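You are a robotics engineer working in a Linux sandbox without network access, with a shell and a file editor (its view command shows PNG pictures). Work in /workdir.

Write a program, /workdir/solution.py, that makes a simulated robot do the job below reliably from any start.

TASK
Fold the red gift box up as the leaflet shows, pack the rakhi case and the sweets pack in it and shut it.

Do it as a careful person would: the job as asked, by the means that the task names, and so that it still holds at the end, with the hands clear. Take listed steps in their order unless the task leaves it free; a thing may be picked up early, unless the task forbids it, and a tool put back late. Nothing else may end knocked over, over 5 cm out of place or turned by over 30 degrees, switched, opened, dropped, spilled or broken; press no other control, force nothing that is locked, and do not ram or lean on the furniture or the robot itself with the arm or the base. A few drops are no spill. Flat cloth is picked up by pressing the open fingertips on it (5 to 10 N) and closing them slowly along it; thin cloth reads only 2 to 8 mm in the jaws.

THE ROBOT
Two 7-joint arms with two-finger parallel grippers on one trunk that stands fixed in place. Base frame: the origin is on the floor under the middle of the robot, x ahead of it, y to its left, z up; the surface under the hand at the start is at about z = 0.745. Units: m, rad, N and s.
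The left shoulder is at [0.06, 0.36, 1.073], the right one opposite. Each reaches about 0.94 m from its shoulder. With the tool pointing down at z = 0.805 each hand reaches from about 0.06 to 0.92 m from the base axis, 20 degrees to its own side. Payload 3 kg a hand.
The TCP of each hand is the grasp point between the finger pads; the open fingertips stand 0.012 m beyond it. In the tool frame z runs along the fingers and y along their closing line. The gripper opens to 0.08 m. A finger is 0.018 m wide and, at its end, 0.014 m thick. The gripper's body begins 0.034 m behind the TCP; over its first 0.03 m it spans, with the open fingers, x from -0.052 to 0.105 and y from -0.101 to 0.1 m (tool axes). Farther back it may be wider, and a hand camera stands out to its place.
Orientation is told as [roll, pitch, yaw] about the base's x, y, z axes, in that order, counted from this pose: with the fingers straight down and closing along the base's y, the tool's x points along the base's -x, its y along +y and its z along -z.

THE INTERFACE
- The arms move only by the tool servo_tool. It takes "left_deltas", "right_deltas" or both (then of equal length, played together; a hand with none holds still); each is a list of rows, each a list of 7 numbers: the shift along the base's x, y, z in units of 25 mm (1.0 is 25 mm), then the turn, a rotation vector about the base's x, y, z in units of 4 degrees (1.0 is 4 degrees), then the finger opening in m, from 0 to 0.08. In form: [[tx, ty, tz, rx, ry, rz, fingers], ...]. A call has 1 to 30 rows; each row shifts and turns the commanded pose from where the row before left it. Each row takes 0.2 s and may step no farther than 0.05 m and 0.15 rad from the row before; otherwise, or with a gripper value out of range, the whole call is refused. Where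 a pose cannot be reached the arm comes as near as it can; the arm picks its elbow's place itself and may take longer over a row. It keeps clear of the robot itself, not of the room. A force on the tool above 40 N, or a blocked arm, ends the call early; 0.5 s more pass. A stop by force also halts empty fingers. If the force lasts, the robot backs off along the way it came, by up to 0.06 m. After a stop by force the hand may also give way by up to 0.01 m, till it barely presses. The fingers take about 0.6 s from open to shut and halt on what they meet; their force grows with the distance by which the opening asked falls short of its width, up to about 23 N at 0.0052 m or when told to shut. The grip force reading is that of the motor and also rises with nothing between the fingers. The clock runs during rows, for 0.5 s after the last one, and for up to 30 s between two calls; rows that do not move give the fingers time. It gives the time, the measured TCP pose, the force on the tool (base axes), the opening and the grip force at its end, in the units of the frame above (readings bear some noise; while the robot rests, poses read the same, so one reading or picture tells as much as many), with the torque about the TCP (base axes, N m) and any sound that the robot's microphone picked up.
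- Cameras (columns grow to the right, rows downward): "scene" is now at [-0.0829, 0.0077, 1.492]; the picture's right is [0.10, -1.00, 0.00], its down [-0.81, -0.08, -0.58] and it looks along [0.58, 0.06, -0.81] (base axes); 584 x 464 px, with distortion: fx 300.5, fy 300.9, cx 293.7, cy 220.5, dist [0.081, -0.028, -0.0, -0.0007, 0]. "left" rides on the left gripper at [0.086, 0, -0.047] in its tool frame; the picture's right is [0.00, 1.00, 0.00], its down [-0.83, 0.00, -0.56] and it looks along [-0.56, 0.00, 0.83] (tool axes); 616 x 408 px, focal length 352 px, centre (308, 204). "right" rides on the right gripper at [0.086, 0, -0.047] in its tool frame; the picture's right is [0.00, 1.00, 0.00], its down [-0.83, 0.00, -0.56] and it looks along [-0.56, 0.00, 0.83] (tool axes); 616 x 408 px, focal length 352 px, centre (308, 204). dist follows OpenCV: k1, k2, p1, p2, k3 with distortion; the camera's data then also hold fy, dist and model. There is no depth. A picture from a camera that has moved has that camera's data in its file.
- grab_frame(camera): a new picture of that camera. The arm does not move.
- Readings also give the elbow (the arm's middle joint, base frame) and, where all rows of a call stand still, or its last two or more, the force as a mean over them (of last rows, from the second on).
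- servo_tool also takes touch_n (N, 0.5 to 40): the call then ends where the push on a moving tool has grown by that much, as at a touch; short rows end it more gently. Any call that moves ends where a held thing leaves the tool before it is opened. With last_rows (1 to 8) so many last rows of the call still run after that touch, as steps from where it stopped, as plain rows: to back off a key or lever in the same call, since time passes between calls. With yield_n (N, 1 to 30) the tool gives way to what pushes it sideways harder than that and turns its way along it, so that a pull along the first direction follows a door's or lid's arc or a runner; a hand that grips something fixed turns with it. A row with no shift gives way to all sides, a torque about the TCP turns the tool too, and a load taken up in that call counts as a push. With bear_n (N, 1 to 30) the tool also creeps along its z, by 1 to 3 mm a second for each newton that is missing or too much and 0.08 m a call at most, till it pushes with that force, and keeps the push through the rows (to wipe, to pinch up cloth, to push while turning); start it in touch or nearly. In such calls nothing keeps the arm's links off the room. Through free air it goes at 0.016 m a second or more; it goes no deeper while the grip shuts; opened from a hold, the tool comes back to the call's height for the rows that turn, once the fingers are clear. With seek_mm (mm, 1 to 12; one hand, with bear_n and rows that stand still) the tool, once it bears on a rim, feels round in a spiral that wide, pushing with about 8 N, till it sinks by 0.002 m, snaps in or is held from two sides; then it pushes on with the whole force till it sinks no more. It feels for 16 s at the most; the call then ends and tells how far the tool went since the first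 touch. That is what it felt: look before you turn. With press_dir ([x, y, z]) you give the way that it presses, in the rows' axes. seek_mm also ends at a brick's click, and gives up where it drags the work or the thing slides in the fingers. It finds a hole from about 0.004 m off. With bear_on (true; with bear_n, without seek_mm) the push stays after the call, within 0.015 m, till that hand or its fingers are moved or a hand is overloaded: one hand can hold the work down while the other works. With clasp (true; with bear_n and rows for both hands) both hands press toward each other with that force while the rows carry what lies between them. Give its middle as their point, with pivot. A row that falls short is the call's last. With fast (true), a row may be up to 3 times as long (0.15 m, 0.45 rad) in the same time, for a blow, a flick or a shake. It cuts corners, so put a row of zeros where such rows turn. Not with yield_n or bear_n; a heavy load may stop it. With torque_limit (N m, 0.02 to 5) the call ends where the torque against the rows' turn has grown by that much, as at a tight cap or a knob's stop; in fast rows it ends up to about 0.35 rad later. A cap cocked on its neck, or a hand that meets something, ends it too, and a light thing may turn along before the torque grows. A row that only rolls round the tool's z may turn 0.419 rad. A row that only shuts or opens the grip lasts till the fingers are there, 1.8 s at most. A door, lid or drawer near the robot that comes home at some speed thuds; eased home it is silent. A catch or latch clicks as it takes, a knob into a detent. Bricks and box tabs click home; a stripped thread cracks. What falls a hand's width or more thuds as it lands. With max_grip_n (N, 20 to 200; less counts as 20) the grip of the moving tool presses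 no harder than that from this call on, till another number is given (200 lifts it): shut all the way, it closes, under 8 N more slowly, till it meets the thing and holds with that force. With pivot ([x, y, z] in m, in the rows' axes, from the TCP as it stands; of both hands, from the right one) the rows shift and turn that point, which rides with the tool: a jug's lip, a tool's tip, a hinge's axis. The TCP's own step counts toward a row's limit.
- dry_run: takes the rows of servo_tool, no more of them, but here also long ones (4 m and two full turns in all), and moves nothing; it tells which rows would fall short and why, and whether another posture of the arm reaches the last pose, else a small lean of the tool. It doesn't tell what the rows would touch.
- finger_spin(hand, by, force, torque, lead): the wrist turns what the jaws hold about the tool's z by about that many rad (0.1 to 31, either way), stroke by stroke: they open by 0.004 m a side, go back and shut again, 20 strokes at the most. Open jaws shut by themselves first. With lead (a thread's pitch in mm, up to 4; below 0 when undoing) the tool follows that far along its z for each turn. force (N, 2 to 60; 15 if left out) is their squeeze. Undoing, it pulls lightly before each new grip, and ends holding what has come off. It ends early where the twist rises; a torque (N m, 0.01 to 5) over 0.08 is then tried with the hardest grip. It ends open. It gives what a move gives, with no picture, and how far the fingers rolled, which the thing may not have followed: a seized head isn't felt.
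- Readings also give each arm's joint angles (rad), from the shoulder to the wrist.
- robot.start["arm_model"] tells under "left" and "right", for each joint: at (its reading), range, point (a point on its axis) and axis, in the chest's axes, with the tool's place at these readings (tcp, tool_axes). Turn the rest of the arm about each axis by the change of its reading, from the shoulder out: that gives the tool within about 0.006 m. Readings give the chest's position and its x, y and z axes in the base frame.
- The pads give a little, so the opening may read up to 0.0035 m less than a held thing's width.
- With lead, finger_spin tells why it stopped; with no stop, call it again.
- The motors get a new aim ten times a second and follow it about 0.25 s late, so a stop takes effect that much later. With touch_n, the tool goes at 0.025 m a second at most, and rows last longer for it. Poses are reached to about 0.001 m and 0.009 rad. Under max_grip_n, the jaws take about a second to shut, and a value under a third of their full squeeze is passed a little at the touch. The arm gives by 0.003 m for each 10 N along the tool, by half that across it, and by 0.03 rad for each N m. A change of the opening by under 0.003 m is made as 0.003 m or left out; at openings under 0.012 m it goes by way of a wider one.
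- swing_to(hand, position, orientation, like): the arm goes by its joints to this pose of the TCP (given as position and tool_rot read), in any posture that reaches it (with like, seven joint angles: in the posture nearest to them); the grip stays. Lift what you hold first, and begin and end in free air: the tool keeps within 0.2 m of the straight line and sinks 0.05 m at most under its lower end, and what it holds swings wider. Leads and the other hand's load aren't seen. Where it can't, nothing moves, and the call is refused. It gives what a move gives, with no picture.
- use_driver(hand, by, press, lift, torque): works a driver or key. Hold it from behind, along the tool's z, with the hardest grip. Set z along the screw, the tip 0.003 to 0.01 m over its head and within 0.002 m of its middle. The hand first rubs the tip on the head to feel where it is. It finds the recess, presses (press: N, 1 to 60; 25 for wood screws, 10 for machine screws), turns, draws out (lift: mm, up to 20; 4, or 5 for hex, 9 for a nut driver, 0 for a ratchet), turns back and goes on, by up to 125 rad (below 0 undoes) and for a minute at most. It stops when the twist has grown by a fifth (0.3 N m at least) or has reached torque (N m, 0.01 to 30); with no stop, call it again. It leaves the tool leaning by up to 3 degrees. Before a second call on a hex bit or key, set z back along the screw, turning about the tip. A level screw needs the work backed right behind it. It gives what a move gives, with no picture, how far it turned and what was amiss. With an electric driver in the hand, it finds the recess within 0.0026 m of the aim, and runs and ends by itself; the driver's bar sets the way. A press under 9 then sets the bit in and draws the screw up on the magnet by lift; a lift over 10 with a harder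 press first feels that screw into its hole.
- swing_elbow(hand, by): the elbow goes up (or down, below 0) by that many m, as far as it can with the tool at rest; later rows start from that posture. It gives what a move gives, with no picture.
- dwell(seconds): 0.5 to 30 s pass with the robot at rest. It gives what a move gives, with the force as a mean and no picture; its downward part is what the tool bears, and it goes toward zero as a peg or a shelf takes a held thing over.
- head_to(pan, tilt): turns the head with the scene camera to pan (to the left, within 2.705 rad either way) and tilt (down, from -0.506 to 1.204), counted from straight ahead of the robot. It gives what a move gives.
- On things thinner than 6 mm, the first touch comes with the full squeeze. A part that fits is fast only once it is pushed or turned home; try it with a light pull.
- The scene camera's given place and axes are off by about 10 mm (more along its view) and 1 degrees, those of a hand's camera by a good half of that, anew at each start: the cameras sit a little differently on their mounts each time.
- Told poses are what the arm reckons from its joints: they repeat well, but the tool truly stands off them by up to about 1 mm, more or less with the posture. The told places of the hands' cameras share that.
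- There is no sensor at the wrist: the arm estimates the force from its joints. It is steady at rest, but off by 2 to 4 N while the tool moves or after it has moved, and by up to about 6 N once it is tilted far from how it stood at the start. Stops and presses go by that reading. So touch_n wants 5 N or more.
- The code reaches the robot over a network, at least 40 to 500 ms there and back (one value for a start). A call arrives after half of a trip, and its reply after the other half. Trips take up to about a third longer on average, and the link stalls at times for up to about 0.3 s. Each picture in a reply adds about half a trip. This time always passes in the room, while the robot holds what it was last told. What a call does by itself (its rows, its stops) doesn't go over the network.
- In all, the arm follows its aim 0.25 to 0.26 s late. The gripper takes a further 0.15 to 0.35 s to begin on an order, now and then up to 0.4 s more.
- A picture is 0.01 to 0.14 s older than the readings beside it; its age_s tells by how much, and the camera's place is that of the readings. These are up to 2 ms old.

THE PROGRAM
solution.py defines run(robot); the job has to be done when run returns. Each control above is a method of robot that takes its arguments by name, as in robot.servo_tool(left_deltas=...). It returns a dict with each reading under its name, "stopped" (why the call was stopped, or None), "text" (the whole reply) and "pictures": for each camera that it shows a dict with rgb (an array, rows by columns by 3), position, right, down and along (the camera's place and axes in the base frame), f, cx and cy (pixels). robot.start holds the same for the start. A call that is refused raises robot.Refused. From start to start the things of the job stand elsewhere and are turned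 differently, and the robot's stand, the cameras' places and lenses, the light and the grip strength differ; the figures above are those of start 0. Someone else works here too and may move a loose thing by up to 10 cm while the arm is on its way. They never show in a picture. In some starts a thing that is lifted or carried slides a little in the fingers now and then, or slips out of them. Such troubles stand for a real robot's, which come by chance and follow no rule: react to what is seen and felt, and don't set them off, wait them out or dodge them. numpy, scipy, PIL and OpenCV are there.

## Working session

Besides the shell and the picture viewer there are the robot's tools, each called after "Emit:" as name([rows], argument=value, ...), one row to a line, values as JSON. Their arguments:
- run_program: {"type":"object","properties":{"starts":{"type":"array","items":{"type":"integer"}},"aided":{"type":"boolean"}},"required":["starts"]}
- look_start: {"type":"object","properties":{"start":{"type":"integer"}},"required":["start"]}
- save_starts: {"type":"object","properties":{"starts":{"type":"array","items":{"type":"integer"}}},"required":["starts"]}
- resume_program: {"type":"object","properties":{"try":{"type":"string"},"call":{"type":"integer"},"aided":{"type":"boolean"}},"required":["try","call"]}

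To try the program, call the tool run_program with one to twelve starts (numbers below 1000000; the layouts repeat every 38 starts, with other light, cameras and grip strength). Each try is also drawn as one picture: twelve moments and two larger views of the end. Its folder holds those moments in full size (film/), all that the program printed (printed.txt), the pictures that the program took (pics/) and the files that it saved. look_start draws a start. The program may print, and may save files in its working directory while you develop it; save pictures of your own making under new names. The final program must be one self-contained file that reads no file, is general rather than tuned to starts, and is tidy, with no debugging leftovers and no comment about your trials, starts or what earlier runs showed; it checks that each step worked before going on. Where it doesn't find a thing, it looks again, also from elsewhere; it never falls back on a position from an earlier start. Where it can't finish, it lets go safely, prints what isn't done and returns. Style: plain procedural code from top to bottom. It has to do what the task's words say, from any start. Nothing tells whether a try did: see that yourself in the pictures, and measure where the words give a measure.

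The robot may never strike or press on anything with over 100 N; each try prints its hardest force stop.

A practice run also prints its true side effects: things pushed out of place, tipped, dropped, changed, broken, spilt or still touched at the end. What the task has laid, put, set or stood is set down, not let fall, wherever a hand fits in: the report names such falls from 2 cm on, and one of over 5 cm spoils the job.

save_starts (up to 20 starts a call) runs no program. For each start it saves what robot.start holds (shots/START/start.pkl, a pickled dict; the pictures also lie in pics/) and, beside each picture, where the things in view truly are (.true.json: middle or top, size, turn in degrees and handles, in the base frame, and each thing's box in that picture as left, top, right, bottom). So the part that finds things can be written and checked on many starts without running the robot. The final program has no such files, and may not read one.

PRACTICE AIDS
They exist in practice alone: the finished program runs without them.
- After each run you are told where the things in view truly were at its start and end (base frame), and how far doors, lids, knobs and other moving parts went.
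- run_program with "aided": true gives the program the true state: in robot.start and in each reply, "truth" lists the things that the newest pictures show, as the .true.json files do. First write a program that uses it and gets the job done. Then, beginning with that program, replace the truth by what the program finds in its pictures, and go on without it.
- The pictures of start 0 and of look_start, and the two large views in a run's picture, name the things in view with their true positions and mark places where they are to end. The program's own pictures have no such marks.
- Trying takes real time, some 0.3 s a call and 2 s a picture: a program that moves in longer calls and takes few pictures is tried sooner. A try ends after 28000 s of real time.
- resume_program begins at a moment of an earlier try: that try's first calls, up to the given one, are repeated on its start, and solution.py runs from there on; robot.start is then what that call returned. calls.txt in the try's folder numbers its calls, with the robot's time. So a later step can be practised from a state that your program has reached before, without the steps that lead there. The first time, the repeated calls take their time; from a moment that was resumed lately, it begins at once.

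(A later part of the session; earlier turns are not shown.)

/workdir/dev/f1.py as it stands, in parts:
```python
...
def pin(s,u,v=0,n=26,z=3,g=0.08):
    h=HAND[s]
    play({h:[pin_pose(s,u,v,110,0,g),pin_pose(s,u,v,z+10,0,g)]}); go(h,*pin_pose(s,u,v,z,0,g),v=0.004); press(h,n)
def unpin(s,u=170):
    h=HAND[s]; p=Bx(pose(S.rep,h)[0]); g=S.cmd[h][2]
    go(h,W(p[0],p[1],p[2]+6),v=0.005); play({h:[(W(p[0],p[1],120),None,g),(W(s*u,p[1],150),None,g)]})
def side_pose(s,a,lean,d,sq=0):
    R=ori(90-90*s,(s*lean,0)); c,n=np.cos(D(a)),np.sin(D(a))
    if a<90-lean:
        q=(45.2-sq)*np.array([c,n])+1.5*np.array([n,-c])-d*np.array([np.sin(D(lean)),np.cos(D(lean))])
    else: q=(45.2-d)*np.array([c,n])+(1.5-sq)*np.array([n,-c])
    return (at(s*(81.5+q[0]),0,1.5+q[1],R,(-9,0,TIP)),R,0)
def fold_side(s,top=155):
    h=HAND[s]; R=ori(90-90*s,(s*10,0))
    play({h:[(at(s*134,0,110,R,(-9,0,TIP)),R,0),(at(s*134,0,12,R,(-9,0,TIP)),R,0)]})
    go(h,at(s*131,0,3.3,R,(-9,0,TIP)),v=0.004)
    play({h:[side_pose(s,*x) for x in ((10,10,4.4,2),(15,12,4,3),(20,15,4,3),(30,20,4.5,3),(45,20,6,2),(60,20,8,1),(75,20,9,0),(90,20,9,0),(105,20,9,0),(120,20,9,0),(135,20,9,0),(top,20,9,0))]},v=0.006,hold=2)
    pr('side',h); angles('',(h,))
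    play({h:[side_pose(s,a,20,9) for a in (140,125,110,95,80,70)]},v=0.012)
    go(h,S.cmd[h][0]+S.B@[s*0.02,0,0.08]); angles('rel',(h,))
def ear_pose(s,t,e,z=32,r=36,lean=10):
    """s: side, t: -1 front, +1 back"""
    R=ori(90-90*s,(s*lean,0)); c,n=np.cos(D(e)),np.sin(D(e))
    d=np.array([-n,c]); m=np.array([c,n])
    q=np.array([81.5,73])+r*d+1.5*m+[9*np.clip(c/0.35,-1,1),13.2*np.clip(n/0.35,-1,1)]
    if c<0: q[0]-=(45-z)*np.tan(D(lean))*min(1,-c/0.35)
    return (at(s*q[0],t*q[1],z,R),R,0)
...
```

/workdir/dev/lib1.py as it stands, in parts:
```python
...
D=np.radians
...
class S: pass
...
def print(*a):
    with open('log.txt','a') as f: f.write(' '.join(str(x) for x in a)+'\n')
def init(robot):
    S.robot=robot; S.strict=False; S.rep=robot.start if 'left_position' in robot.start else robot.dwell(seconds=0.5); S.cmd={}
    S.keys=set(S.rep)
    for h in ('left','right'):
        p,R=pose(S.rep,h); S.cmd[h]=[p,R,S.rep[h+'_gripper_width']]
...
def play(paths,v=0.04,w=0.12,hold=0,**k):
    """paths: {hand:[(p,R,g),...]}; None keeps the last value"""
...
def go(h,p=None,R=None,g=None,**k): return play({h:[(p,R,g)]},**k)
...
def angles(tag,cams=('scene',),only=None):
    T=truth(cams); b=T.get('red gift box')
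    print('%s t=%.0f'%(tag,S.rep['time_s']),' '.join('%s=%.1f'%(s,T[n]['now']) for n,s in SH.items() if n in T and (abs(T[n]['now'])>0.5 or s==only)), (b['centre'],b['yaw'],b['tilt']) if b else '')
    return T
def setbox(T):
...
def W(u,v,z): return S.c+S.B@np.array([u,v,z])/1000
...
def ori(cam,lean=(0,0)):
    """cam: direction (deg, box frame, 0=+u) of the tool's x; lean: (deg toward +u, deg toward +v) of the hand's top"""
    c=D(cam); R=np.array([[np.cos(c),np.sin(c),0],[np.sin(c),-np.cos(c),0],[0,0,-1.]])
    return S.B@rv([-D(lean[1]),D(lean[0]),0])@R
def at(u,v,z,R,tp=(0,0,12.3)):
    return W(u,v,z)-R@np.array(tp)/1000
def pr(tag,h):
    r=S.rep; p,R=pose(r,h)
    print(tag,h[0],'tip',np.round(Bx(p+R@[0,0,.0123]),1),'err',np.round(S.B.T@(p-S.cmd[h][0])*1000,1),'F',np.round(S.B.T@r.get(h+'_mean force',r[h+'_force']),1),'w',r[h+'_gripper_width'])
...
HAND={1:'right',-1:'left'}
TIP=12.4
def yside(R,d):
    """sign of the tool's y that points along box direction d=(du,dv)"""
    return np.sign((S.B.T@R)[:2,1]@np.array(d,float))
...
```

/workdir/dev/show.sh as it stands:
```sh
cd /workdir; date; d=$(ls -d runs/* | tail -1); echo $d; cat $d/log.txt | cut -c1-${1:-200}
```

View /tmp/m.png

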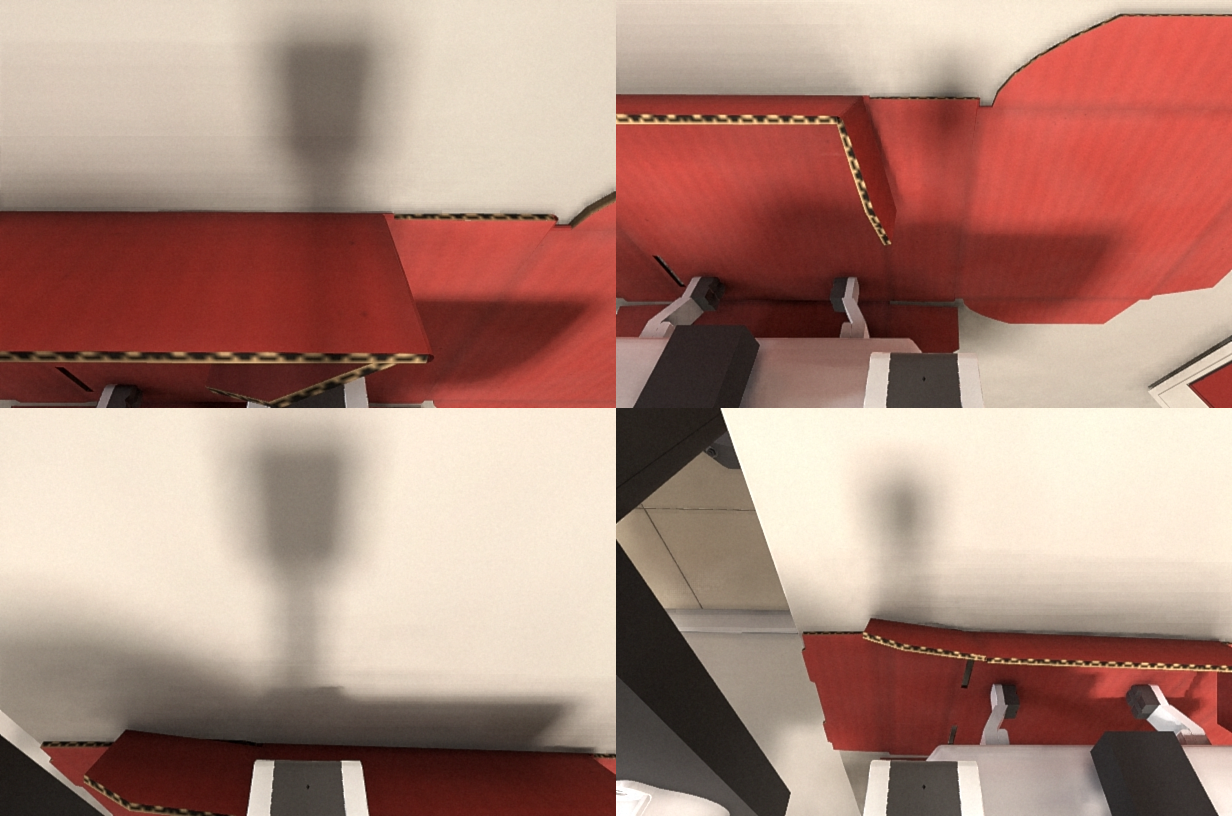

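```bash
cd /workdir/dev; python3 - <<'EOF'
s=open('f1.py').read()
i=s.index('def ear_pose')
s=s[:i]+'''def ear_pose(s,t,e,dz=0,sig=75,r=33,lean=10):
    """s: side, t: -1 front, +1 back"""
    R=ori(90-90*s,(s*lean,0)); c,n=np.cos(D(e)),np.sin(D(e))
    a,v,b=-r*n+1.5*c,73+r*c+1.5*n,41
    u=81.5+a*np.sin(D(sig))+b*np.cos(D(sig)); z=1.5+b*np.sin(D(sig))-a*np.cos(D(sig))
    u+=9*np.clip(c/0.35,-1,1)-10*np.tan(D(lean)); v+=13.2*np.clip(n/0.35,-1,1)
    return (at(s*u,t*v,z-10+dz,R),R,0)
def fold_ear(s,t,top=165):
    h=HAND[s]
    play({h:[ear_pose(s,t,-45,70),ear_pose(s,t,-45,25)]})
    assert go(h,*ear_pose(s,t,-45),v=0.008)
    assert play({h:[ear_pose(s,t,e) for e in np.linspace(-30,top,14)]},v=0.012,hold=2); pr('ear',h); angles('',(h,))
    play({h:[ear_pose(s,t,e) for e in np.linspace(top,65,7)[1:]]+[ear_pose(s,t,65,60)]},v=0.015); angles('rel',(h,))
def lift_front(u=45,top=50):
    h='right'; g=0.05; R=ori(0,(0,-3)); tp=(0,g*500*yside(R,(0,-1)),TIP); L=97
    play({h:[(at(u,-181,110,R,tp),R,g),(at(u,-181,12,R,tp),R,g)]}); go(h,at(u,-179,0.2,R,tp),v=0.004)
    def arc(a,sq=3): return (at(u,-76.5-(L-sq)*np.cos(D(a)),0.2+(L-sq)*np.sin(D(a)),R,tp),R,g)
    go(h,*arc(0),v=0.003,hold=2); pr('sq',h)
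    for a0,a1 in ((0,15),(15,30),(30,top)):
        play({h:[arc(a) for a in np.linspace(a0,a1,5)[1:]]},v=0.008,hold=2); pr('arc',h); angles('',(h,))
    play({h:[arc(a) for a in np.linspace(top,22,5)[1:]]+[arc(22,-14)]},v=0.012); go(h,at(u,-190,70,R,tp)); angles('rel',(h,))
'''
open('f1.py','w').write(s)
EOF
cat > e12.py <<'EOF'
def run(robot):
    init(robot)
    setbox(angles('start'))
    pin(1,55); fold_ear(-1,1); fold_ear(-1,-1); go('left',W(-170,0,150)); unpin(1); setbox(angles('LE',('scene',)))
    pin(-1,-55); fold_ear(1,1); fold_ear(1,-1); lift_front(); go('right',W(170,-100,150)); unpin(-1); setbox(angles('RE',('scene',)))
EOF
cat lib1.py f1.py e12.py > ../solution.py; sed -n 72,78p ../runs/020*/calls.txt
```

```text
72 90.5 s servo_tool
73 90.5 s grab_frame
74 92.0 s servo_tool
75 94.0 s servo_tool
76 94.1 s grab_frame
77 95.9 s servo_tool
78 97.1 s servo_tool
```

Emit:
resume_program(try="020_start14", call=76, aided=true)

```text
start 14: the program crashed; ended at 146 s after 32 calls; force stops 1, the hardest at 40 N; side effects: post box is still touched; post box right front ear is still touched; post box left front ear is still touched; picture: runs/021_start14/film.png
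truly, at the start (base frame, m): red gift box middle [0.475, -0.02, 0.746], turned -89.0 degrees; rakhi case middle [0.553, 0.188, 0.754], turned -168.0 degrees; red gift box inside top [0.477, -0.02, 0.748], turned -89.0 degrees; sweets pack middle [0.553, -0.249, 0.754], turned 146.0 degrees; red gift box right back ear middle [0.576, -0.123, 0.746], turned to 0.0 degrees (shut 90.0, open 0.0); red gift box right side middle [0.477, -0.125, 0.746], turned to 0.0 degrees (shut 90.0, open 0.0); red gift box right lid wing middle [0.673, -0.111, 0.746], turned to 0.0 degrees (shut 90.0, open 0.0); red gift box right front ear middle [0.375, -0.126, 0.746], turned to -0.0 degrees (shut 90.0, open 0.0); red gift box back wall middle [0.575, -0.019, 0.746], turned to -0.0 degrees (shut 90.0, open 0.0); orange t-shirt middle [0.721, 0.405, 0.777], its own corners (two of the hem, then the upper outer ends) [[0.642, 0.4, 0.746], [0.714, 0.408, 0.746], [0.77, 0.306, 0.746], [0.666, 0.482, 0.746]], the middle of its top edge [0.805, 0.382, 0.75], 20% lying open; red gift box left back ear middle [0.572, 0.085, 0.746], turned to 0.0 degrees (shut 90.0, open 0.0); red gift box left lid wing middle [0.67, 0.077, 0.746], turned to 0.0 degrees (shut 90.0, open 0.0); red gift box lid middle [0.669, -0.017, 0.746], turned to 0.0 degrees (shut 90.0, open 0.0); red gift box left side middle [0.474, 0.084, 0.746], turned to 0.0 degrees (shut 90.0, open 0.0); red gift box front wall middle [0.376, -0.022, 0.746], turned to -0.0 degrees (shut 90.0, open 0.0); red gift box wall top middle [0.35, -0.023, 0.746], turned to -0.0 degrees (shut 90.0, open 0.0)
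truly, at the end (base frame, m): red gift box middle [0.482, 0.001, 0.747], turned -88.0 degrees; rakhi case middle [0.471, 0.227, 0.754], turned -173.0 degrees; red gift box inside top [0.483, 0.001, 0.748], turned -88.0 degrees; red gift box right front ear middle [0.392, -0.066, 0.772], turned to 48.7 degrees (shut 90.0, open 0.0); red gift box left side middle [0.479, 0.086, 0.769], turned to 80.5 degrees (shut 90.0, open 0.0); red gift box left front ear middle [0.403, 0.055, 0.773], turned to 81.8 degrees (shut 90.0, open 0.0); red gift box left back ear middle [0.555, 0.063, 0.773], turned to 85.0 degrees (shut 90.0, open 0.0); red gift box front wall middle [0.382, -0.003, 0.747], turned to 0.0 degrees (shut 90.0, open 0.0); red gift box wall top middle [0.357, -0.004, 0.747], turned to 0.1 degrees (shut 90.0, open 0.0); red gift box right side middle [0.484, -0.084, 0.769], turned to 81.7 degrees (shut 90.0, open 0.0); red gift box inner wall middle [0.331, -0.004, 0.747], turned to 0.1 degrees (shut 90.0, open 0.0); red gift box back wall middle [0.581, 0.004, 0.747], turned to -0.0 degrees (shut 90.0, open 0.0); red gift box right back ear middle [0.557, -0.057, 0.772], turned to 88.7 degrees (shut 90.0, open 0.0); red gift box lid middle [0.675, 0.007, 0.747], turned to 0.0 degrees (shut 90.0, open 0.0); red gift box right lid wing middle [0.681, -0.087, 0.747], turned to 1.4 degrees (shut 90.0, open 0.0); red gift box lid flap middle [0.764, 0.01, 0.747], turned to -0.0 degrees (shut 90.0, open 0.0)
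truly, parts that move: red gift box right back ear turns from 90 (shut) to 0 (open) degrees: 0 at the start, -25.7 to 170.3 on the way, 88.7 at the end; red gift box right side turns from 90 (shut) to 0 (open) degrees: 0 at the start, 0 to 146.1 on the way, 81.7 at the end; red gift box right lid wing turns from 90 (shut) to 0 (open) degrees: 0 at the start, 0 to 1.4 on the way, 1.4 at the end; red gift box right front ear turns from 90 (shut) to 0 (open) degrees: -0 at the start, -25.7 to 49.5 on the way, 48.7 at the end; red gift box back wall turns from 90 (shut) to 0 (open) degrees: -0 at the start, -0 to -0 on the way, -0 at the end; red gift box left back ear turns from 90 (shut) to 0 (open) degrees: 0 at the start, -24.7 to 162.2 on the way, 85 at the end; red gift box left lid wing turns from 90 (shut) to 0 (open) degrees: 0 at the start, 0 to 1.4 on the way, 1.4 at the end; red gift box lid turns from 90 (shut) to 0 (open) degrees: 0 at the start, 0 to 0 on the way, 0 at the end
Traceback (most recent call last):
  File "solution.py", line 150, in run
    pin(-1,-55); fold_ear(1,1); fold_ear(1,-1); lift_front(); go('right',W(170,-100,150)); unpin(-1); setbox(angles('RE',('scene',)))
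                                ~~~~~~~~^^^^^^
  File "solution.py", line 136, in fold_ear
    assert play({h:[ear_pose(s,t,e) for e in np.linspace(-30,top,14)]},v=0.012,hold=2); pr('ear',h); angles('',(h,))
           ~~~~^^^^^^^^^^^^^^^^^^^^^^^^^^^^^^^^^^^^^^^^^^^^^^^^^^^^^^^^^^^^^^^^^^^^^^^
AssertionError
```

```bash
bash /workdir/dev/show.sh; tail -1 /workdir/runs/021*/calls.txt
```

```text
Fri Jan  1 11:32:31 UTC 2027
runs/021_start14
start t=94 LS=74.8 RS=74.9 LFE=-9.2 RFE=-9.4 LBE=-9.1 RBE=-9.4 LW=1.4 RW=1.4 ([0.475, -0.02, 0.747], -89.0, 0)
ear l tip [-72.3  51.8  33.8] err [-0.6  0.6  0.1] F [1.  0.6 1.5] w 0.0
 t=106 LS=67.5 RS=74.9 LFE=-9.2 RFE=-9.4 LBE=162.2 RBE=-9.4 LW=1.4 ([0.474, -0.02, 0.746], -89.0, 0)
rel t=109 LS=66.9 RS=74.9 LFE=-9.2 RFE=-9.4 LBE=85.2 RBE=-9.4 LW=1.4 ([0.474, -0.02, 0.746], -89.0, 0)
ear l tip [-72.2 -51.1  32.7] err [-0.5  0.2 -1. ] F [ 1.7 -1.1  1.2] w 0.0
 t=117 LS=67.8 RS=74.9 LFE=162.9 RFE=-9.3 LBE=85.2 RBE=-9.4 RW=1.4 ([0.474, -0.02, 0.746], -89.0, 0)
rel t=120 LS=66.8 RS=74.9 LFE=85.7 RFE=-9.3 LBE=85.2 RBE=-9.4 RW=1.4 ([0.474, -0.02, 0.746], -89.0, 0)
LE t=124 LS=66.8 RS=74.9 LFE=85.7 RFE=-9.3 LBE=85.2 RBE=-9.4 LW=1.4 RW=1.4 ([0.474, -0.02, 0.746], -89.0, 0)
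ear r tip [71.6 51.  34.4] err [-0.1 -0.3  0.7] F [ 0.   0.9 -2.7] w 0.0
 t=136 LS=82.1 RS=64.1 LFE=87.3 RFE=-9.1 LBE=85.1 RBE=170.3 RW=1.4 ([0.472, -0.01, 0.746], -91.0, 0)
rel t=139 LS=82.2 RS=63.9 LFE=87.2 RFE=-9.0 LBE=85.1 RBE=88.9 RW=1.4 ([0.472, -0.01, 0.746], -91.0, 0)
STOP stopped in row 13 (left hand): the force on the tool passed its limit at 40 N (the readings are from after the stop); the commanded pose is now the measured one
108 145.5 s servo_tool
```

```bash
cd /workdir/dev; cat > e13.py <<'EOF'
def run(robot):
    init(robot)
    setbox(angles('start'))
    pin(-1,-40); s=1; h='right'; R=ori(0,(10,0))
    play({h:[(at(s*134,0,110,R,(-9,0,TIP)),R,0),(at(s*134,0,12,R,(-9,0,TIP)),R,0)]})
    go(h,at(s*131,0,3.3,R,(-9,0,TIP)),v=0.004)
    play({h:[side_pose(s,*x) for x in ((10,10,4.4,2),(15,12,4,3),(20,15,4,3),(30,20,4.5,3),(45,20,6,2),(60,20,8,1))]},v=0.006)
    def cyc(top,wait=0,low=40,a0=60):
        play({h:[side_pose(s,a,20,9) for a in np.linspace(a0,top,8)]},v=0.008,hold=2)
        if wait: robot.dwell(seconds=wait)
        angles('top',(h,))
        play({h:[side_pose(s,a,20,9) for a in np.linspace(top,low,8)]},v=0.01,hold=2); angles('   rel',(h,))
    cyc(92); cyc(135); cyc(100); cyc(135,20); cyc(155); cyc(100);cyc(162); cyc(170); robot.dwell(seconds=10); angles('later',(h,))
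    # push outward
    R=ori(0)
    play({h:[(at(130,0,70,R),R,0),(at(55,0,70,R),R,0),(at(55,0,33,R),R,0)]},v=0.015)
    for u in (80,88,96):
        go(h,at(u,0,33-(u-80)*0.5,R),v=0.005,hold=2); angles('out',(h,)); go(h,at(60,0,33,R),v=0.005,hold=2); angles('   rel',(h,))
    play({h:[(at(60,0,70,R),R,0),(at(140,0,70,R),R,0),side_pose(s,40,20,9)]},v=0.015)
    cyc(92,a0=45); cyc(110); cyc(130)
EOF
cat lib1.py f1.py e13.py > ../solution.py
```

```text
(no output)
```

Emit:
resume_program(try="018_start14", call=49, aided=true)

```text
start 14: the program ran to its end; ended at 188 s after 68 calls; force stops 1, the hardest at 43 N; side effects: post box is still touched; picture: runs/022_start14/film.png
truly, at the start (base frame, m): red gift box middle [0.475, -0.02, 0.746], turned -89.0 degrees; rakhi case middle [0.553, 0.188, 0.754], turned -168.0 degrees; red gift box inside top [0.477, -0.02, 0.748], turned -89.0 degrees; sweets pack middle [0.553, -0.249, 0.754], turned 146.0 degrees; red gift box right back ear middle [0.576, -0.123, 0.746], turned to 0.0 degrees (shut 90.0, open 0.0); red gift box right side middle [0.477, -0.125, 0.746], turned to 0.0 degrees (shut 90.0, open 0.0); red gift box right lid wing middle [0.673, -0.111, 0.746], turned to 0.0 degrees (shut 90.0, open 0.0); red gift box right front ear middle [0.375, -0.126, 0.746], turned to -0.0 degrees (shut 90.0, open 0.0); red gift box back wall middle [0.575, -0.019, 0.746], turned to -0.0 degrees (shut 90.0, open 0.0); orange t-shirt middle [0.721, 0.405, 0.777], its own corners (two of the hem, then the upper outer ends) [[0.642, 0.4, 0.746], [0.714, 0.408, 0.746], [0.77, 0.306, 0.746], [0.666, 0.482, 0.746]], the middle of its top edge [0.805, 0.382, 0.75], 20% lying open; red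 gift box left back ear middle [0.572, 0.085, 0.746], turned to 0.0 degrees (shut 90.0, open 0.0); red gift box left lid wing middle [0.67, 0.077, 0.746], turned to 0.0 degrees (shut 90.0, open 0.0); red gift box lid middle [0.669, -0.017, 0.746], turned to 0.0 degrees (shut 90.0, open 0.0); red gift box left side middle [0.474, 0.084, 0.746], turned to 0.0 degrees (shut 90.0, open 0.0); red gift box front wall middle [0.376, -0.022, 0.746], turned to -0.0 degrees (shut 90.0, open 0.0); red gift box wall top middle [0.35, -0.023, 0.746], turned to -0.0 degrees (shut 90.0, open 0.0)
truly, at the end (base frame, m): red gift box middle [0.478, -0.031, 0.746], turned -87.0 degrees; rakhi case middle [0.553, 0.188, 0.754], turned -168.0 degrees; red gift box inside top [0.48, -0.031, 0.748], turned -87.0 degrees; sweets pack middle [0.553, -0.249, 0.754], turned 146.0 degrees; red gift box right side middle [0.483, -0.112, 0.769], turned to 90.5 degrees (shut 90.0, open 0.0); red gift box left side middle [0.472, 0.073, 0.75], turned to 9.0 degrees (shut 90.0, open 0.0); red gift box right front ear middle [0.385, -0.13, 0.769], turned to -24.2 degrees (shut 90.0, open 0.0); red gift box right back ear middle [0.58, -0.117, 0.769], turned to -25.1 degrees (shut 90.0, open 0.0); red gift box back wall middle [0.578, -0.025, 0.746], turned to 0.0 degrees (shut 90.0, open 0.0); red gift box left back ear middle [0.571, 0.078, 0.75], turned to 0.2 degrees (shut 90.0, open 0.0); red gift box front wall middle [0.379, -0.037, 0.747], turned to 0.5 degrees (shut 90.0, open 0.0); red gift box left front ear middle [0.371, 0.067, 0.75], turned to 0.1 degrees (shut 90.0, open 0.0); red gift box wall top middle [0.354, -0.038, 0.747], turned to -0.0 degrees (shut 90.0, open 0.0); red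 gift box inner wall middle [0.328, -0.04, 0.747], turned to -0.0 degrees (shut 90.0, open 0.0); red gift box lid middle [0.671, -0.02, 0.747], turned to 0.0 degrees (shut 90.0, open 0.0); red gift box left lid wing middle [0.669, 0.074, 0.747], turned to 1.4 degrees (shut 90.0, open 0.0)
truly, parts that move: red gift box right back ear turns from 90 (shut) to 0 (open) degrees: 0 at the start, -66.2 to 0.1 on the way, -25.1 at the end; red gift box right side turns from 90 (shut) to 0 (open) degrees: 0 at the start, 0 to 158.2 on the way, 90.5 at the end; red gift box right lid wing turns from 90 (shut) to 0 (open) degrees: 0 at the start, 0 to 1.4 on the way, 1.4 at the end; red gift box right front ear turns from 90 (shut) to 0 (open) degrees: -0 at the start, -63.8 to 0.1 on the way, -24.2 at the end; red gift box back wall turns from 90 (shut) to 0 (open) degrees: -0 at the start, -0 to -0 on the way, 0 at the end; red gift box left back ear turns from 90 (shut) to 0 (open) degrees: 0 at the start, 0 to 0.2 on the way, 0.2 at the end; red gift box left lid wing turns from 90 (shut) to 0 (open) degrees: 0 at the start, 0 to 1.4 on the way, 1.4 at the end; red gift box lid turns from 90 (shut) to 0 (open) degrees: 0 at the start, 0 to 0 on the way, 0 at the end
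```

```bash
bash /workdir/dev/show.sh | sed 's/LS=[0-9.]*//; s/[LR]W=1.4//g; s/FW=[0-9.]*//'
```

```text
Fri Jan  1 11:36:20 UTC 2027
runs/022_start14
start t=52  RS=10.4    ([0.475, -0.02, 0.747], -89.0, 0)
top t=67  RS=88.9   ([0.475, -0.02, 0.746], -89.0, 0)
   rel t=70  RS=45.0   ([0.475, -0.02, 0.746], -89.0, 0)
top t=73  RS=132.6 RFE=-0.8   ([0.475, -0.02, 0.746], -89.0, 0)
   rel t=76  RS=68.8 RFE=-0.8   ([0.475, -0.02, 0.746], -89.0, 0)
top t=79  RS=98.8 RFE=-0.8   ([0.475, -0.02, 0.746], -89.0, 0)
   rel t=82  RS=68.8 RFE=-0.8   ([0.475, -0.02, 0.746], -89.0, 0)
top t=85  RS=133.6 RFE=-0.8   ([0.475, -0.021, 0.746], -89.0, 0)
   rel t=109  RS=79.4 RFE=-0.8   ([0.475, -0.021, 0.746], -89.0, 0)
top t=113  RS=146.4 RFE=-26.6 RBE=-26.5   ([0.475, -0.021, 0.746], -89.0, 0)
   rel t=117  RS=83.2 RFE=-10.4 RBE=-10.4   ([0.475, -0.021, 0.746], -89.0, 0)
top t=120  RS=98.7 RFE=-10.4 RBE=-10.4   ([0.475, -0.021, 0.746], -89.0, 0)
   rel t=123  RS=83.2 RFE=-10.4 RBE=-10.4   ([0.475, -0.021, 0.746], -89.0, 0)
top t=127  RS=152.7 RFE=-48.6 RBE=-48.5   ([0.475, -0.021, 0.746], -89.0, 0)
   rel t=131  RS=87.0 RFE=-28.2 RBE=-28.3   ([0.475, -0.021, 0.746], -89.0, 0)
top t=136  RS=158.2 RFE=-63.8 RBE=-66.2   ([0.475, -0.021, 0.746], -89.0, 0)
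   rel t=140  RS=90.4 RFE=-31.6 RBE=-32.8   ([0.475, -0.021, 0.746], -89.0, 0)
later t=140  RS=90.4 RFE=-31.6 RBE=-32.8   ([0.475, -0.021, 0.746], -89.0, 0)
NOTE right hand out of reach, approached as far as the arm can: row 9 (row 9: the arm would meet the other arm; short by 0.004 m and 0.0 rad)
out t=156  RS=82.5 RFE=-31.6 RBE=-32.8   ([0.475, -0.021, 0.746], -89.0, 0)
   rel t=158  RS=113.9 RFE=-31.6 RBE=-32.8   ([0.475, -0.021, 0.746], -89.0, 0)
STOP stopped in row 6 (right hand): the force on the tool passed its limit at 43 N (the readings are from after the stop); the commanded pose is now the measured one
out t=160  RS=80.9 RFE=-31.2 RBE=-32.8   ([0.475, -0.022, 0.746], -89.0, 0)
   rel t=162  RS=80.9 RFE=-31.2 RBE=-32.8   ([0.476, -0.021, 0.746], -89.0, 0)
out t=165  RS=64.4 RFE=-14.9 RBE=-16.8  ([0.478, -0.034, 0.748], -86.0, 1)
   rel t=168  RS=77.7 RFE=-22.0 RBE=-24.8  ([0.478, -0.031, 0.746], -87.0, 0)
top t=174  RS=110.4 RFE=-24.2 RBE=-25.1  ([0.478, -0.032, 0.746], -87.0, 0)
   rel t=176  RS=90.5 RFE=-24.2 RBE=-25.1  ([0.478, -0.032, 0.746], -87.0, 0)
top t=179  RS=125.5 RFE=-24.2 RBE=-25.1  ([0.478, -0.032, 0.746], -87.0, 0)
   rel t=182  RS=90.5 RFE=-24.2 RBE=-25.1  ([0.478, -0.032, 0.746], -87.0, 0)
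top t=185  RS=139.4 RFE=-24.2 RBE=-25.1  ([0.478, -0.031, 0.746], -87.0, 0)
   rel t=188  RS=90.5 RFE=-24.2 RBE=-25.1  ([0.478, -0.031, 0.746], -87.0, 0)
```

```bash
cd /workdir/runs/021*; python3 -c "
import cv2,numpy as np
im=cv2.imread('film.png'); print(im.shape)
cv2.imwrite('/tmp/m.png',im[600:])
"; ls pics | tail -4
```

```text
(1000, 1280, 3)
126_right.json
126_right.png
128_right.json
128_right.png
```

View /tmp/m.png

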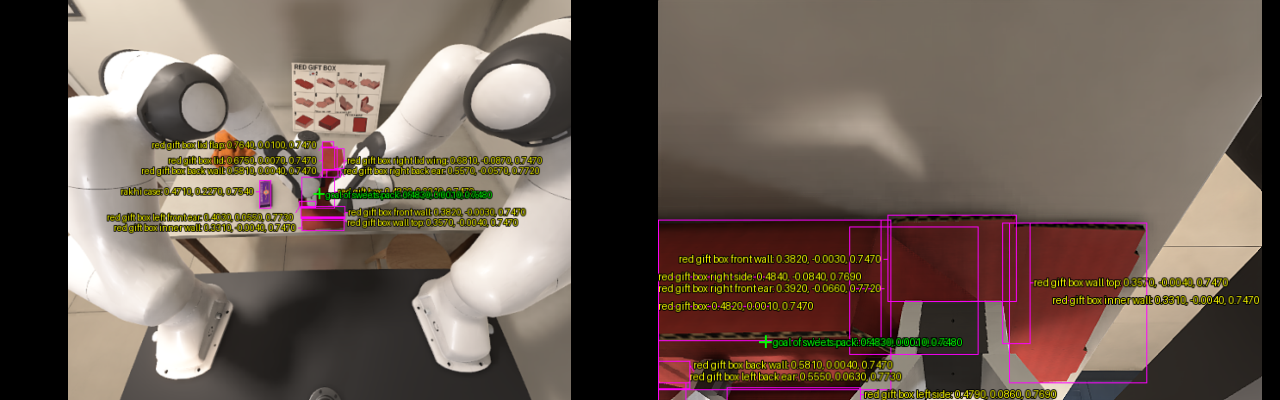

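```bash
cd /workdir/dev; python3 - <<'EOF'
s=open('f1.py').read()
s=s.replace("def fold_side(s,top=155):","def fold_side(s,top=158):")
s=s.replace("pr('side',h); angles('',(h,))","S.robot.dwell(seconds=20); pr('side',h); angles('',(h,))")
s=s.replace("sig=75","sig=84")
s=s.replace("assert play({h:[ear_pose(s,t,e) for e in np.linspace(-30,top,14)]},v=0.012,hold=2); pr('ear',h); angles('',(h,))",
"assert play({h:[ear_pose(s,t,e) for e in np.linspace(-30,top,14)]},v=0.008,hold=2); pr('ear',h); pr('',HAND[-s]); angles('',(h,))")
s+='''def nudge(s):
    h=HAND[s]
    assert play({h:[side_pose(s,50,20,-30),side_pose(s,55,20,9)]},v=0.03)
    assert play({h:[side_pose(s,a,20,9) for a in (70,85,94,85,70,55)]},v=0.008); go(h,W(s*170,0,150)); angles('nudge',(h,))
'''
open('f1.py','w').write(s)
EOF
cat > e14.py <<'EOF'
def run(robot):
    init(robot)
    setbox(angles('start'))
    pin(-1,-40); fold_side(1); unpin(-1); setbox(angles('R',('scene',)))
    pin(1,45); fold_side(-1); unpin(1); setbox(angles('L',('scene',)))
    pin(1,55,n=18); fold_ear(-1,1); fold_ear(-1,-1); nudge(-1); unpin(1); setbox(angles('LE',('scene',)))
    pin(-1,-55,n=18); fold_ear(1,1); fold_ear(1,-1); nudge(1); lift_front(); go('right',W(170,-100,150)); unpin(-1); setbox(angles('RE',('scene',)))
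EOF
cat lib1.py f1.py e14.py > ../solution.py
```

```text
(no output)
```

Emit:
resume_program(try="018_start14", call=49, aided=true)

```text
start 14: the program ran to its end; ended at 232 s after 86 calls; force stops 0; side effects: none; picture: runs/023_start14/film.png
truly, at the start (base frame, m): red gift box middle [0.475, -0.02, 0.746], turned -89.0 degrees; rakhi case middle [0.553, 0.188, 0.754], turned -168.0 degrees; red gift box inside top [0.477, -0.02, 0.748], turned -89.0 degrees; sweets pack middle [0.553, -0.249, 0.754], turned 146.0 degrees; red gift box right back ear middle [0.576, -0.123, 0.746], turned to 0.0 degrees (shut 90.0, open 0.0); red gift box right side middle [0.477, -0.125, 0.746], turned to 0.0 degrees (shut 90.0, open 0.0); red gift box right lid wing middle [0.673, -0.111, 0.746], turned to 0.0 degrees (shut 90.0, open 0.0); red gift box right front ear middle [0.375, -0.126, 0.746], turned to -0.0 degrees (shut 90.0, open 0.0); red gift box back wall middle [0.575, -0.019, 0.746], turned to -0.0 degrees (shut 90.0, open 0.0); orange t-shirt middle [0.721, 0.405, 0.777], its own corners (two of the hem, then the upper outer ends) [[0.642, 0.4, 0.746], [0.714, 0.408, 0.746], [0.77, 0.306, 0.746], [0.666, 0.482, 0.746]], the middle of its top edge [0.805, 0.382, 0.75], 20% lying open; red gift box left back ear middle [0.572, 0.085, 0.746], turned to 0.0 degrees (shut 90.0, open 0.0); red gift box left lid wing middle [0.67, 0.077, 0.746], turned to 0.0 degrees (shut 90.0, open 0.0); red gift box lid middle [0.669, -0.017, 0.746], turned to 0.0 degrees (shut 90.0, open 0.0); red gift box left side middle [0.474, 0.084, 0.746], turned to 0.0 degrees (shut 90.0, open 0.0); red gift box front wall middle [0.376, -0.022,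 0.746], turned to -0.0 degrees (shut 90.0, open 0.0); red gift box wall top middle [0.35, -0.023, 0.746], turned to -0.0 degrees (shut 90.0, open 0.0)
truly, at the end (base frame, m): red gift box middle [0.483, -0.022, 0.747], turned -89.0 degrees; rakhi case middle [0.553, 0.188, 0.754], turned -168.0 degrees; red gift box inside top [0.485, -0.022, 0.748], turned -89.0 degrees; sweets pack middle [0.553, -0.249, 0.754], turned 146.0 degrees; red gift box left side middle [0.482, 0.061, 0.769], turned to 85.4 degrees (shut 90.0, open 0.0); red gift box right front ear middle [0.408, -0.077, 0.77], turned to 84.2 degrees (shut 90.0, open 0.0); red gift box left back ear middle [0.559, 0.037, 0.771], turned to 83.6 degrees (shut 90.0, open 0.0); red gift box left front ear middle [0.406, 0.032, 0.771], turned to 83.7 degrees (shut 90.0, open 0.0); red gift box right side middle [0.484, -0.104, 0.769], turned to 87.5 degrees (shut 90.0, open 0.0); red gift box front wall middle [0.384, -0.023, 0.747], turned to 0.0 degrees (shut 90.0, open 0.0); red gift box wall top middle [0.358, -0.023, 0.747], turned to -0.1 degrees (shut 90.0, open 0.0); red gift box inner wall middle [0.332, -0.023, 0.747], turned to 0.1 degrees (shut 90.0, open 0.0); red gift box back wall middle [0.582, -0.021, 0.747], turned to 0.0 degrees (shut 90.0, open 0.0); red gift box right back ear middle [0.56, -0.078, 0.77], turned to 83.7 degrees (shut 90.0, open 0.0); red gift box left lid wing middle [0.678, 0.074, 0.747], turned to 1.4 degrees (shut 90.0, open 0.0); red gift box lid middle [0.676, -0.02, 0.747], turned to 0.0 degrees (shut 90.0, open 0.0)
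truly, parts that move: red gift box right back ear turns from 90 (shut) to 0 (open) degrees: 0 at the start, -53.6 to 160.2 on the way, 83.7 at the end; red gift box right side turns from 90 (shut) to 0 (open) degrees: 0 at the start, 0 to 152.9 on the way, 87.5 at the end; red gift box right lid wing turns from 90 (shut) to 0 (open) degrees: 0 at the start, 0 to 1.4 on the way, 1.4 at the end; red gift box right front ear turns from 90 (shut) to 0 (open) degrees: -0 at the start, -53.6 to 160.7 on the way, 84.2 at the end; red gift box back wall turns from 90 (shut) to 0 (open) degrees: -0 at the start, -0 to -0 on the way, 0 at the end; red gift box left back ear turns from 90 (shut) to 0 (open) degrees: 0 at the start, -52.8 to 159.4 on the way, 83.6 at the end; red gift box left lid wing turns from 90 (shut) to 0 (open) degrees: 0 at the start, 0 to 1.4 on the way, 1.4 at the end; red gift box lid turns from 90 (shut) to 0 (open) degrees: 0 at the start, 0 to 0 on the way, 0 at the end
```

```bash
bash /workdir/dev/show.sh | sed 's/[LR]W=1.4//g'; tail -1 /workdir/runs/023*/calls.txt
```

```text
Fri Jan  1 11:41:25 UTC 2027
runs/023_start14
start t=52 LS=8.9 RS=10.4 FW=1.0   ([0.475, -0.02, 0.747], -89.0, 0)
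side r tip [60.1  0.2 18.9] err [3.1 0.1 5.5] F [11.8 -2.3 14.1] w 0.0
 t=68 LS=8.9 RS=152.9 RFE=-53.6 RBE=-53.6 FW=0.6  ([0.475, -0.02, 0.746], -89.0, 0)
rel t=91 LS=8.9 RS=91.4 RFE=-29.0 RBE=-29.0 FW=0.6  ([0.475, -0.02, 0.746], -89.0, 0)
R t=95 LS=8.9 RS=91.4 RFE=-29.0 RBE=-29.0 FW=0.6   ([0.475, -0.02, 0.747], -89.0, 0)
side l tip [-60.2   0.7  19.3] err [-3.3  0.7  5.8] F [-12.1  -6.4  18.5] w 0.0
 t=108 LS=152.7 RS=91.4 LFE=-52.8 RFE=-29.0 LBE=-52.8 RBE=-29.0  ([0.475, -0.021, 0.746], -89.0, 0)
rel t=132 LS=91.3 RS=91.4 LFE=-28.5 RFE=-29.0 LBE=-28.5 RBE=-29.0  ([0.475, -0.021, 0.746], -89.0, 0)
L t=135 LS=91.3 RS=91.4 LFE=-28.5 RFE=-29.0 LBE=-28.5 RBE=-29.0   ([0.474, -0.02, 0.747], -89.0, 0)
ear l tip [-64.9  52.2  33.4] err [0.1 0.9 0.1] F [2.4 0.7 0.4] w 0.0
 r tip [54.3 -1.1  3. ] err [-0.6  1.   6.8] F [ 5.4 -3.3 17. ] w 0.0795
 t=150 LS=80.2 RS=91.4 LFE=-28.5 RFE=-29.0 LBE=159.3 RBE=-29.0  ([0.472, -0.021, 0.746], -88.0, 0)
rel t=153 LS=80.2 RS=91.4 LFE=-28.4 RFE=-29.0 LBE=83.7 RBE=-29.0  ([0.472, -0.021, 0.746], -88.0, 0)
ear l tip [-64.7 -51.2  33.5] err [0.4 0.  0.2] F [ 0.9 -2.3  0.4] w 0.0
 r tip [55.4  0.6  2.9] err [0.4 2.7 6.7] F [ 5.2  1.7 13.3] w 0.0792
 t=163 LS=79.6 RS=91.3 LFE=160.3 RFE=-29.0 LBE=83.6 RBE=-29.0  ([0.48, -0.025, 0.746], -92.0, 0)
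rel t=166 LS=79.6 RS=91.3 LFE=83.9 RFE=-29.0 LBE=83.6 RBE=-29.0  ([0.48, -0.025, 0.746], -91.0, 0)
nudge t=172 LS=85.4 RS=91.3 LFE=83.9 RFE=-29.0 LBE=83.6 RBE=-29.0  ([0.479, -0.025, 0.746], -91.0, 0)
LE t=176 LS=85.4 RS=91.3 LFE=83.8 RFE=-29.0 LBE=83.6 RBE=-29.0   ([0.479, -0.025, 0.747], -91.0, 0)
ear r tip [64.9 51.9 32.8] err [-0.2  0.6 -0.5] F [ 0.5  0.3 -2.4] w 0.0
 l tip [-55.4  -0.4   2.7] err [-0.5  1.7  6.5] F [-4.3 -2.1 17.2] w 0.0798
 t=191 LS=85.4 RS=80.3 LFE=83.8 RFE=-29.0 LBE=83.6 RBE=160.2  ([0.477, -0.024, 0.746], -92.0, 0)
rel t=194 LS=85.4 RS=80.3 LFE=83.8 RFE=-28.9 LBE=83.6 RBE=83.8  ([0.477, -0.024, 0.746], -92.0, 0)
ear r tip [ 64.3 -50.7  32.7] err [-0.7  0.6 -0.6] F [-1.9  2.  -0.1] w 0.0
 l tip [-56.4   1.4   2.8] err [-1.5  3.5  6.6] F [-3.7  1.  16.2] w 0.0799
 t=204 LS=85.4 RS=79.9 LFE=83.7 RFE=160.7 LBE=83.6 RBE=83.7  ([0.484, -0.021, 0.746], -89.0, 0)
rel t=206 LS=85.4 RS=79.2 LFE=83.7 RFE=84.2 LBE=83.6 RBE=83.7  ([0.484, -0.021, 0.746], -89.0, 0)
nudge t=213 LS=85.4 RS=87.5 LFE=83.7 RFE=84.2 LBE=83.6 RBE=83.7  ([0.484, -0.021, 0.746], -89.0, 0)
sq r tip [  44.4 -146.8    1.7] err [-0.6 -1.2  0.1] F [ 1.  -1.7  2.8] w 0.0505
arc r tip [  45.  -142.3   25.5] err [ 0.  -0.  -0.4] F [-0.1  0.6 -2.2] w 0.0497
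 t=220 LS=85.4 RS=87.5 LFE=83.7 RFE=84.2 LBE=83.6 RBE=83.7  ([0.483, -0.022, 0.746], -89.0, 0)
arc r tip [  44.6 -132.5   47.9] err [-0.3  0.4 -0.7] F [-0.5  0.7 -3. ] w 0.0497
 t=222 LS=85.4 RS=87.5 LFE=83.7 RFE=84.2 LBE=83.6 RBE=83.7  ([0.483, -0.022, 0.746], -89.0, 0)
arc r tip [  45.3 -112.    73.2] err [ 0.3 -0.1 -0.4] F [ 1.8  1.7 -2. ] w 0.0497
 t=225 LS=85.4 RS=87.5 LFE=83.7 RFE=84.2 LBE=83.6 RBE=83.7  ([0.483, -0.022, 0.746], -89.0, 0)
rel t=227 LS=85.4 RS=87.5 LFE=83.7 RFE=84.2 LBE=83.6 RBE=83.7  ([0.483, -0.022, 0.746], -89.0, 0)
RE t=232 LS=85.4 RS=87.5 LFE=83.7 RFE=84.2 LBE=83.6 RBE=83.7   ([0.483, -0.022, 0.747], -89.0, 0)
135 231.9 s grab_frame
```

```bash
cd /workdir/dev; grep -n "15[0-9]\.[0-9] s" ../runs/023*/calls.txt | head; cat > e15.py <<'EOF'
def run(robot):
    init(robot)
    setbox(angles('start',('scene','left')))
    s,t,h=-1,-1,'left'
    S.cmd['right'][0]+=[0,0,0]
    play({h:[ear_pose(s,t,-45,70),ear_pose(s,t,-45,25)]})
    assert go(h,*ear_pose(s,t,-45),v=0.008)
    for e in np.linspace(-30,165,14):
        go(h,*ear_pose(s,t,e),v=0.008,hold=2); pr('e%d'%e,h); angles('',(h,))
EOF
cat lib1.py f1.py e15.py > ../solution.py
```

```text
84:84 150.2 s servo_tool
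85:85 150.3 s grab_frame
86:86 152.9 s servo_tool
87:87 153.0 s grab_frame
88:88 155.0 s servo_tool
89:89 156.4 s servo_tool
```

Emit:
resume_program(try="023_start14", call=87, aided=true)

```text
start 14: the program ran to its end; ended at 178 s after 32 calls; force stops 0; side effects: post box is still touched; post box left front ear is still touched; picture: runs/024_start14/film.png
truly, at the start (base frame, m): red gift box middle [0.475, -0.02, 0.746], turned -89.0 degrees; rakhi case middle [0.553, 0.188, 0.754], turned -168.0 degrees; red gift box inside top [0.477, -0.02, 0.748], turned -89.0 degrees; sweets pack middle [0.553, -0.249, 0.754], turned 146.0 degrees; red gift box right back ear middle [0.576, -0.123, 0.746], turned to 0.0 degrees (shut 90.0, open 0.0); red gift box right side middle [0.477, -0.125, 0.746], turned to 0.0 degrees (shut 90.0, open 0.0); red gift box right lid wing middle [0.673, -0.111, 0.746], turned to 0.0 degrees (shut 90.0, open 0.0); red gift box right front ear middle [0.375, -0.126, 0.746], turned to -0.0 degrees (shut 90.0, open 0.0); red gift box back wall middle [0.575, -0.019, 0.746], turned to -0.0 degrees (shut 90.0, open 0.0); orange t-shirt middle [0.721, 0.405, 0.777], its own corners (two of the hem, then the upper outer ends) [[0.642, 0.4, 0.746], [0.714, 0.408, 0.746], [0.77, 0.306, 0.746], [0.666, 0.482, 0.746]], the middle of its top edge [0.805, 0.382, 0.75], 20% lying open; red gift box left back ear middle [0.572, 0.085, 0.746], turned to 0.0 degrees (shut 90.0, open 0.0); red gift box left lid wing middle [0.67, 0.077, 0.746], turned to 0.0 degrees (shut 90.0, open 0.0); red gift box lid middle [0.669, -0.017, 0.746], turned to 0.0 degrees (shut 90.0, open 0.0); red gift box left side middle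 [0.474, 0.084, 0.746], turned to 0.0 degrees (shut 90.0, open 0.0); red gift box front wall middle [0.376, -0.022, 0.746], turned to -0.0 degrees (shut 90.0, open 0.0); red gift box wall top middle [0.35, -0.023, 0.746], turned to -0.0 degrees (shut 90.0, open 0.0)
truly, at the end (base frame, m): red gift box middle [0.475, -0.022, 0.746], turned -90.0 degrees; red gift box inside top [0.477, -0.022, 0.748], turned -90.0 degrees; sweets pack middle [0.553, -0.249, 0.754], turned 146.0 degrees; red gift box left front ear middle [0.428, 0.054, 0.77], turned to 159.8 degrees (shut 90.0, open 0.0); red gift box right side middle [0.476, -0.103, 0.769], turned to 91.3 degrees (shut 90.0, open 0.0); red gift box left side middle [0.475, 0.064, 0.769], turned to 79.9 degrees (shut 90.0, open 0.0); red gift box front wall middle [0.376, -0.022, 0.747], turned to 0.0 degrees (shut 90.0, open 0.0); red gift box wall top middle [0.35, -0.023, 0.747], turned to 0.0 degrees (shut 90.0, open 0.0); red gift box right front ear middle [0.378, -0.117, 0.769], turned to -29.0 degrees (shut 90.0, open 0.0); red gift box back wall middle [0.574, -0.021, 0.746], turned to 0.0 degrees (shut 90.0, open 0.0); red gift box inner wall middle [0.325, -0.023, 0.747], turned to -0.0 degrees (shut 90.0, open 0.0); red gift box left back ear middle [0.551, 0.039, 0.773], turned to 83.7 degrees (shut 90.0, open 0.0); red gift box lid middle [0.668, -0.021, 0.747], turned to 0.0 degrees (shut 90.0, open 0.0); red gift box lid flap middle [0.758, -0.02, 0.747], turned to -0.0 degrees (shut 90.0, open 0.0)
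truly, parts that move: red gift box right back ear turns from 90 (shut) to 0 (open) degrees: 0 at the start, -53.6 to 0.1 on the way, -29 at the end; red gift box right side turns from 90 (shut) to 0 (open) degrees: 0 at the start, 0 to 152.9 on the way, 91.3 at the end; red gift box right lid wing turns from 90 (shut) to 0 (open) degrees: 0 at the start, 0 to 1.4 on the way, 1.4 at the end; red gift box right front ear turns from 90 (shut) to 0 (open) degrees: -0 at the start, -53.6 to 0.1 on the way, -29 at the end; red gift box back wall turns from 90 (shut) to 0 (open) degrees: -0 at the start, -0 to -0 on the way, 0 at the end; red gift box left back ear turns from 90 (shut) to 0 (open) degrees: 0 at the start, -52.8 to 159.4 on the way, 83.7 at the end; red gift box left lid wing turns from 90 (shut) to 0 (open) degrees: 0 at the start, 0 to 1.4 on the way, 1.4 at the end; red gift box lid turns from 90 (shut) to 0 (open) degrees: 0 at the start, 0 to 0 on the way, 0 at the end
```

```bash
bash /workdir/dev/show.sh | sed 's/[LR]W=1.4//g; s/R[SFB]E*=[-0-9.]*//g'
```

```text
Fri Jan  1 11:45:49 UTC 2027
runs/024_start14
start t=153 LS=80.2  LFE=-28.4  LBE=83.7   ([0.472, -0.021, 0.746], -88.0, 0)
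e-30 l tip [-111.2  -87.3   29.8] err [-0.4  0.4 -0.6] F [-0.2  0.   0.7] w 0.0
 t=158 LS=80.2  LFE=-26.1  LBE=83.7   ([0.472, -0.021, 0.746], -88.0, 0)
e-15 l tip [-103.2  -94.4   30.6] err [-0.2  0.4 -0.6] F [0.2 0.  0.3] w 0.0
 t=160 LS=81.8  LFE=-11.3  LBE=83.7   ([0.472, -0.021, 0.746], -88.0, 0)
e0 l tip [ -94.9 -105.7   31.9] err [-0.3  0.3 -0.2] F [0.1 0.7 0.8] w 0.0
 t=161 LS=85.2   LBE=83.7   ([0.472, -0.021, 0.746], -88.0, 0)
e15 l tip [ -86.2 -114.8   32.9] err [-0.2  0.2 -0.1] F [-1.5  0.7  0.2] w 0.0
 t=163 LS=92.0  LFE=9.0  LBE=83.7   ([0.472, -0.021, 0.746], -88.0, 0)
e30 l tip [ -78.3 -115.2   33.6] err [-0.3  0.3 -0.3] F [-2.1 -0.2 -1.3] w 0.0
 t=164 LS=92.2  LFE=22.9  LBE=83.7   ([0.472, -0.021, 0.746], -88.0, 0)
e45 l tip [ -71.5 -110.3   34.2] err [-0.6  0.3 -0.4] F [-1.2 -1.1 -0.8] w 0.0
 t=166 LS=92.2  LFE=38.5  LBE=83.7   ([0.472, -0.021, 0.746], -88.0, 0)
e60 l tip [ -66.  -103.8   34.8] err [-0.6  0.2 -0.4] F [-0.3 -2.7  0.6] w 0.0
 t=168 LS=91.3  LFE=55.8  LBE=83.7   ([0.472, -0.02, 0.746], -88.0, 0)
e75 l tip [-59.7 -95.7  35.5] err [-0.3  0.5 -0.1] F [-2.1 -2.2  0. ] w 0.0
 t=169 LS=92.1  LFE=73.8  LBE=83.7   ([0.472, -0.02, 0.746], -88.0, 0)
e90 l tip [-51.5 -87.3  35.6] err [-0.3  0.4 -0.1] F [-1.7 -2.5  1. ] w 0.0
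 t=170 LS=92.0  LFE=89.7  LBE=83.7   ([0.472, -0.021, 0.746], -88.0, 0)
e105 l tip [-46.4 -80.2  35.4] err [-1.1 -1.  -0.3] F [-4.8 -6.1  0.3] w 0.0
 t=172 LS=92.0  LFE=95.9  LBE=83.7   ([0.475, -0.022, 0.746], -90.0, 0)
e120 l tip [-45.6 -70.5  35.2] err [ 0.2  0.5 -0.2] F [-0.1 -2.3  0.2] w 0.0
 t=174 LS=92.1  LFE=117.0  LBE=83.7   ([0.475, -0.022, 0.746], -90.0, 0)
e135 l tip [-51.  -63.9  34.7] err [-0.2  0.  -0.1] F [ 0.8 -2.7  1.9] w 0.0
 t=175 LS=90.3  LFE=134.3  LBE=83.7   ([0.475, -0.022, 0.746], -90.0, 0)
e150 l tip [-57.6 -58.   33.5] err [-0.3  0.4 -0.6] F [ 0.7 -1.6  0.5] w 0.0
 t=177 LS=86.8  LFE=148.9  LBE=83.7   ([0.475, -0.022, 0.746], -90.0, 0)
e165 l tip [-65.4 -50.7  33. ] err [-0.3  0.6 -0.3] F [ 1.6 -1.7 -0.9] w 0.0
 t=178 LS=79.9  LFE=159.8  LBE=83.7   ([0.475, -0.022, 0.746], -90.0, 0)
```

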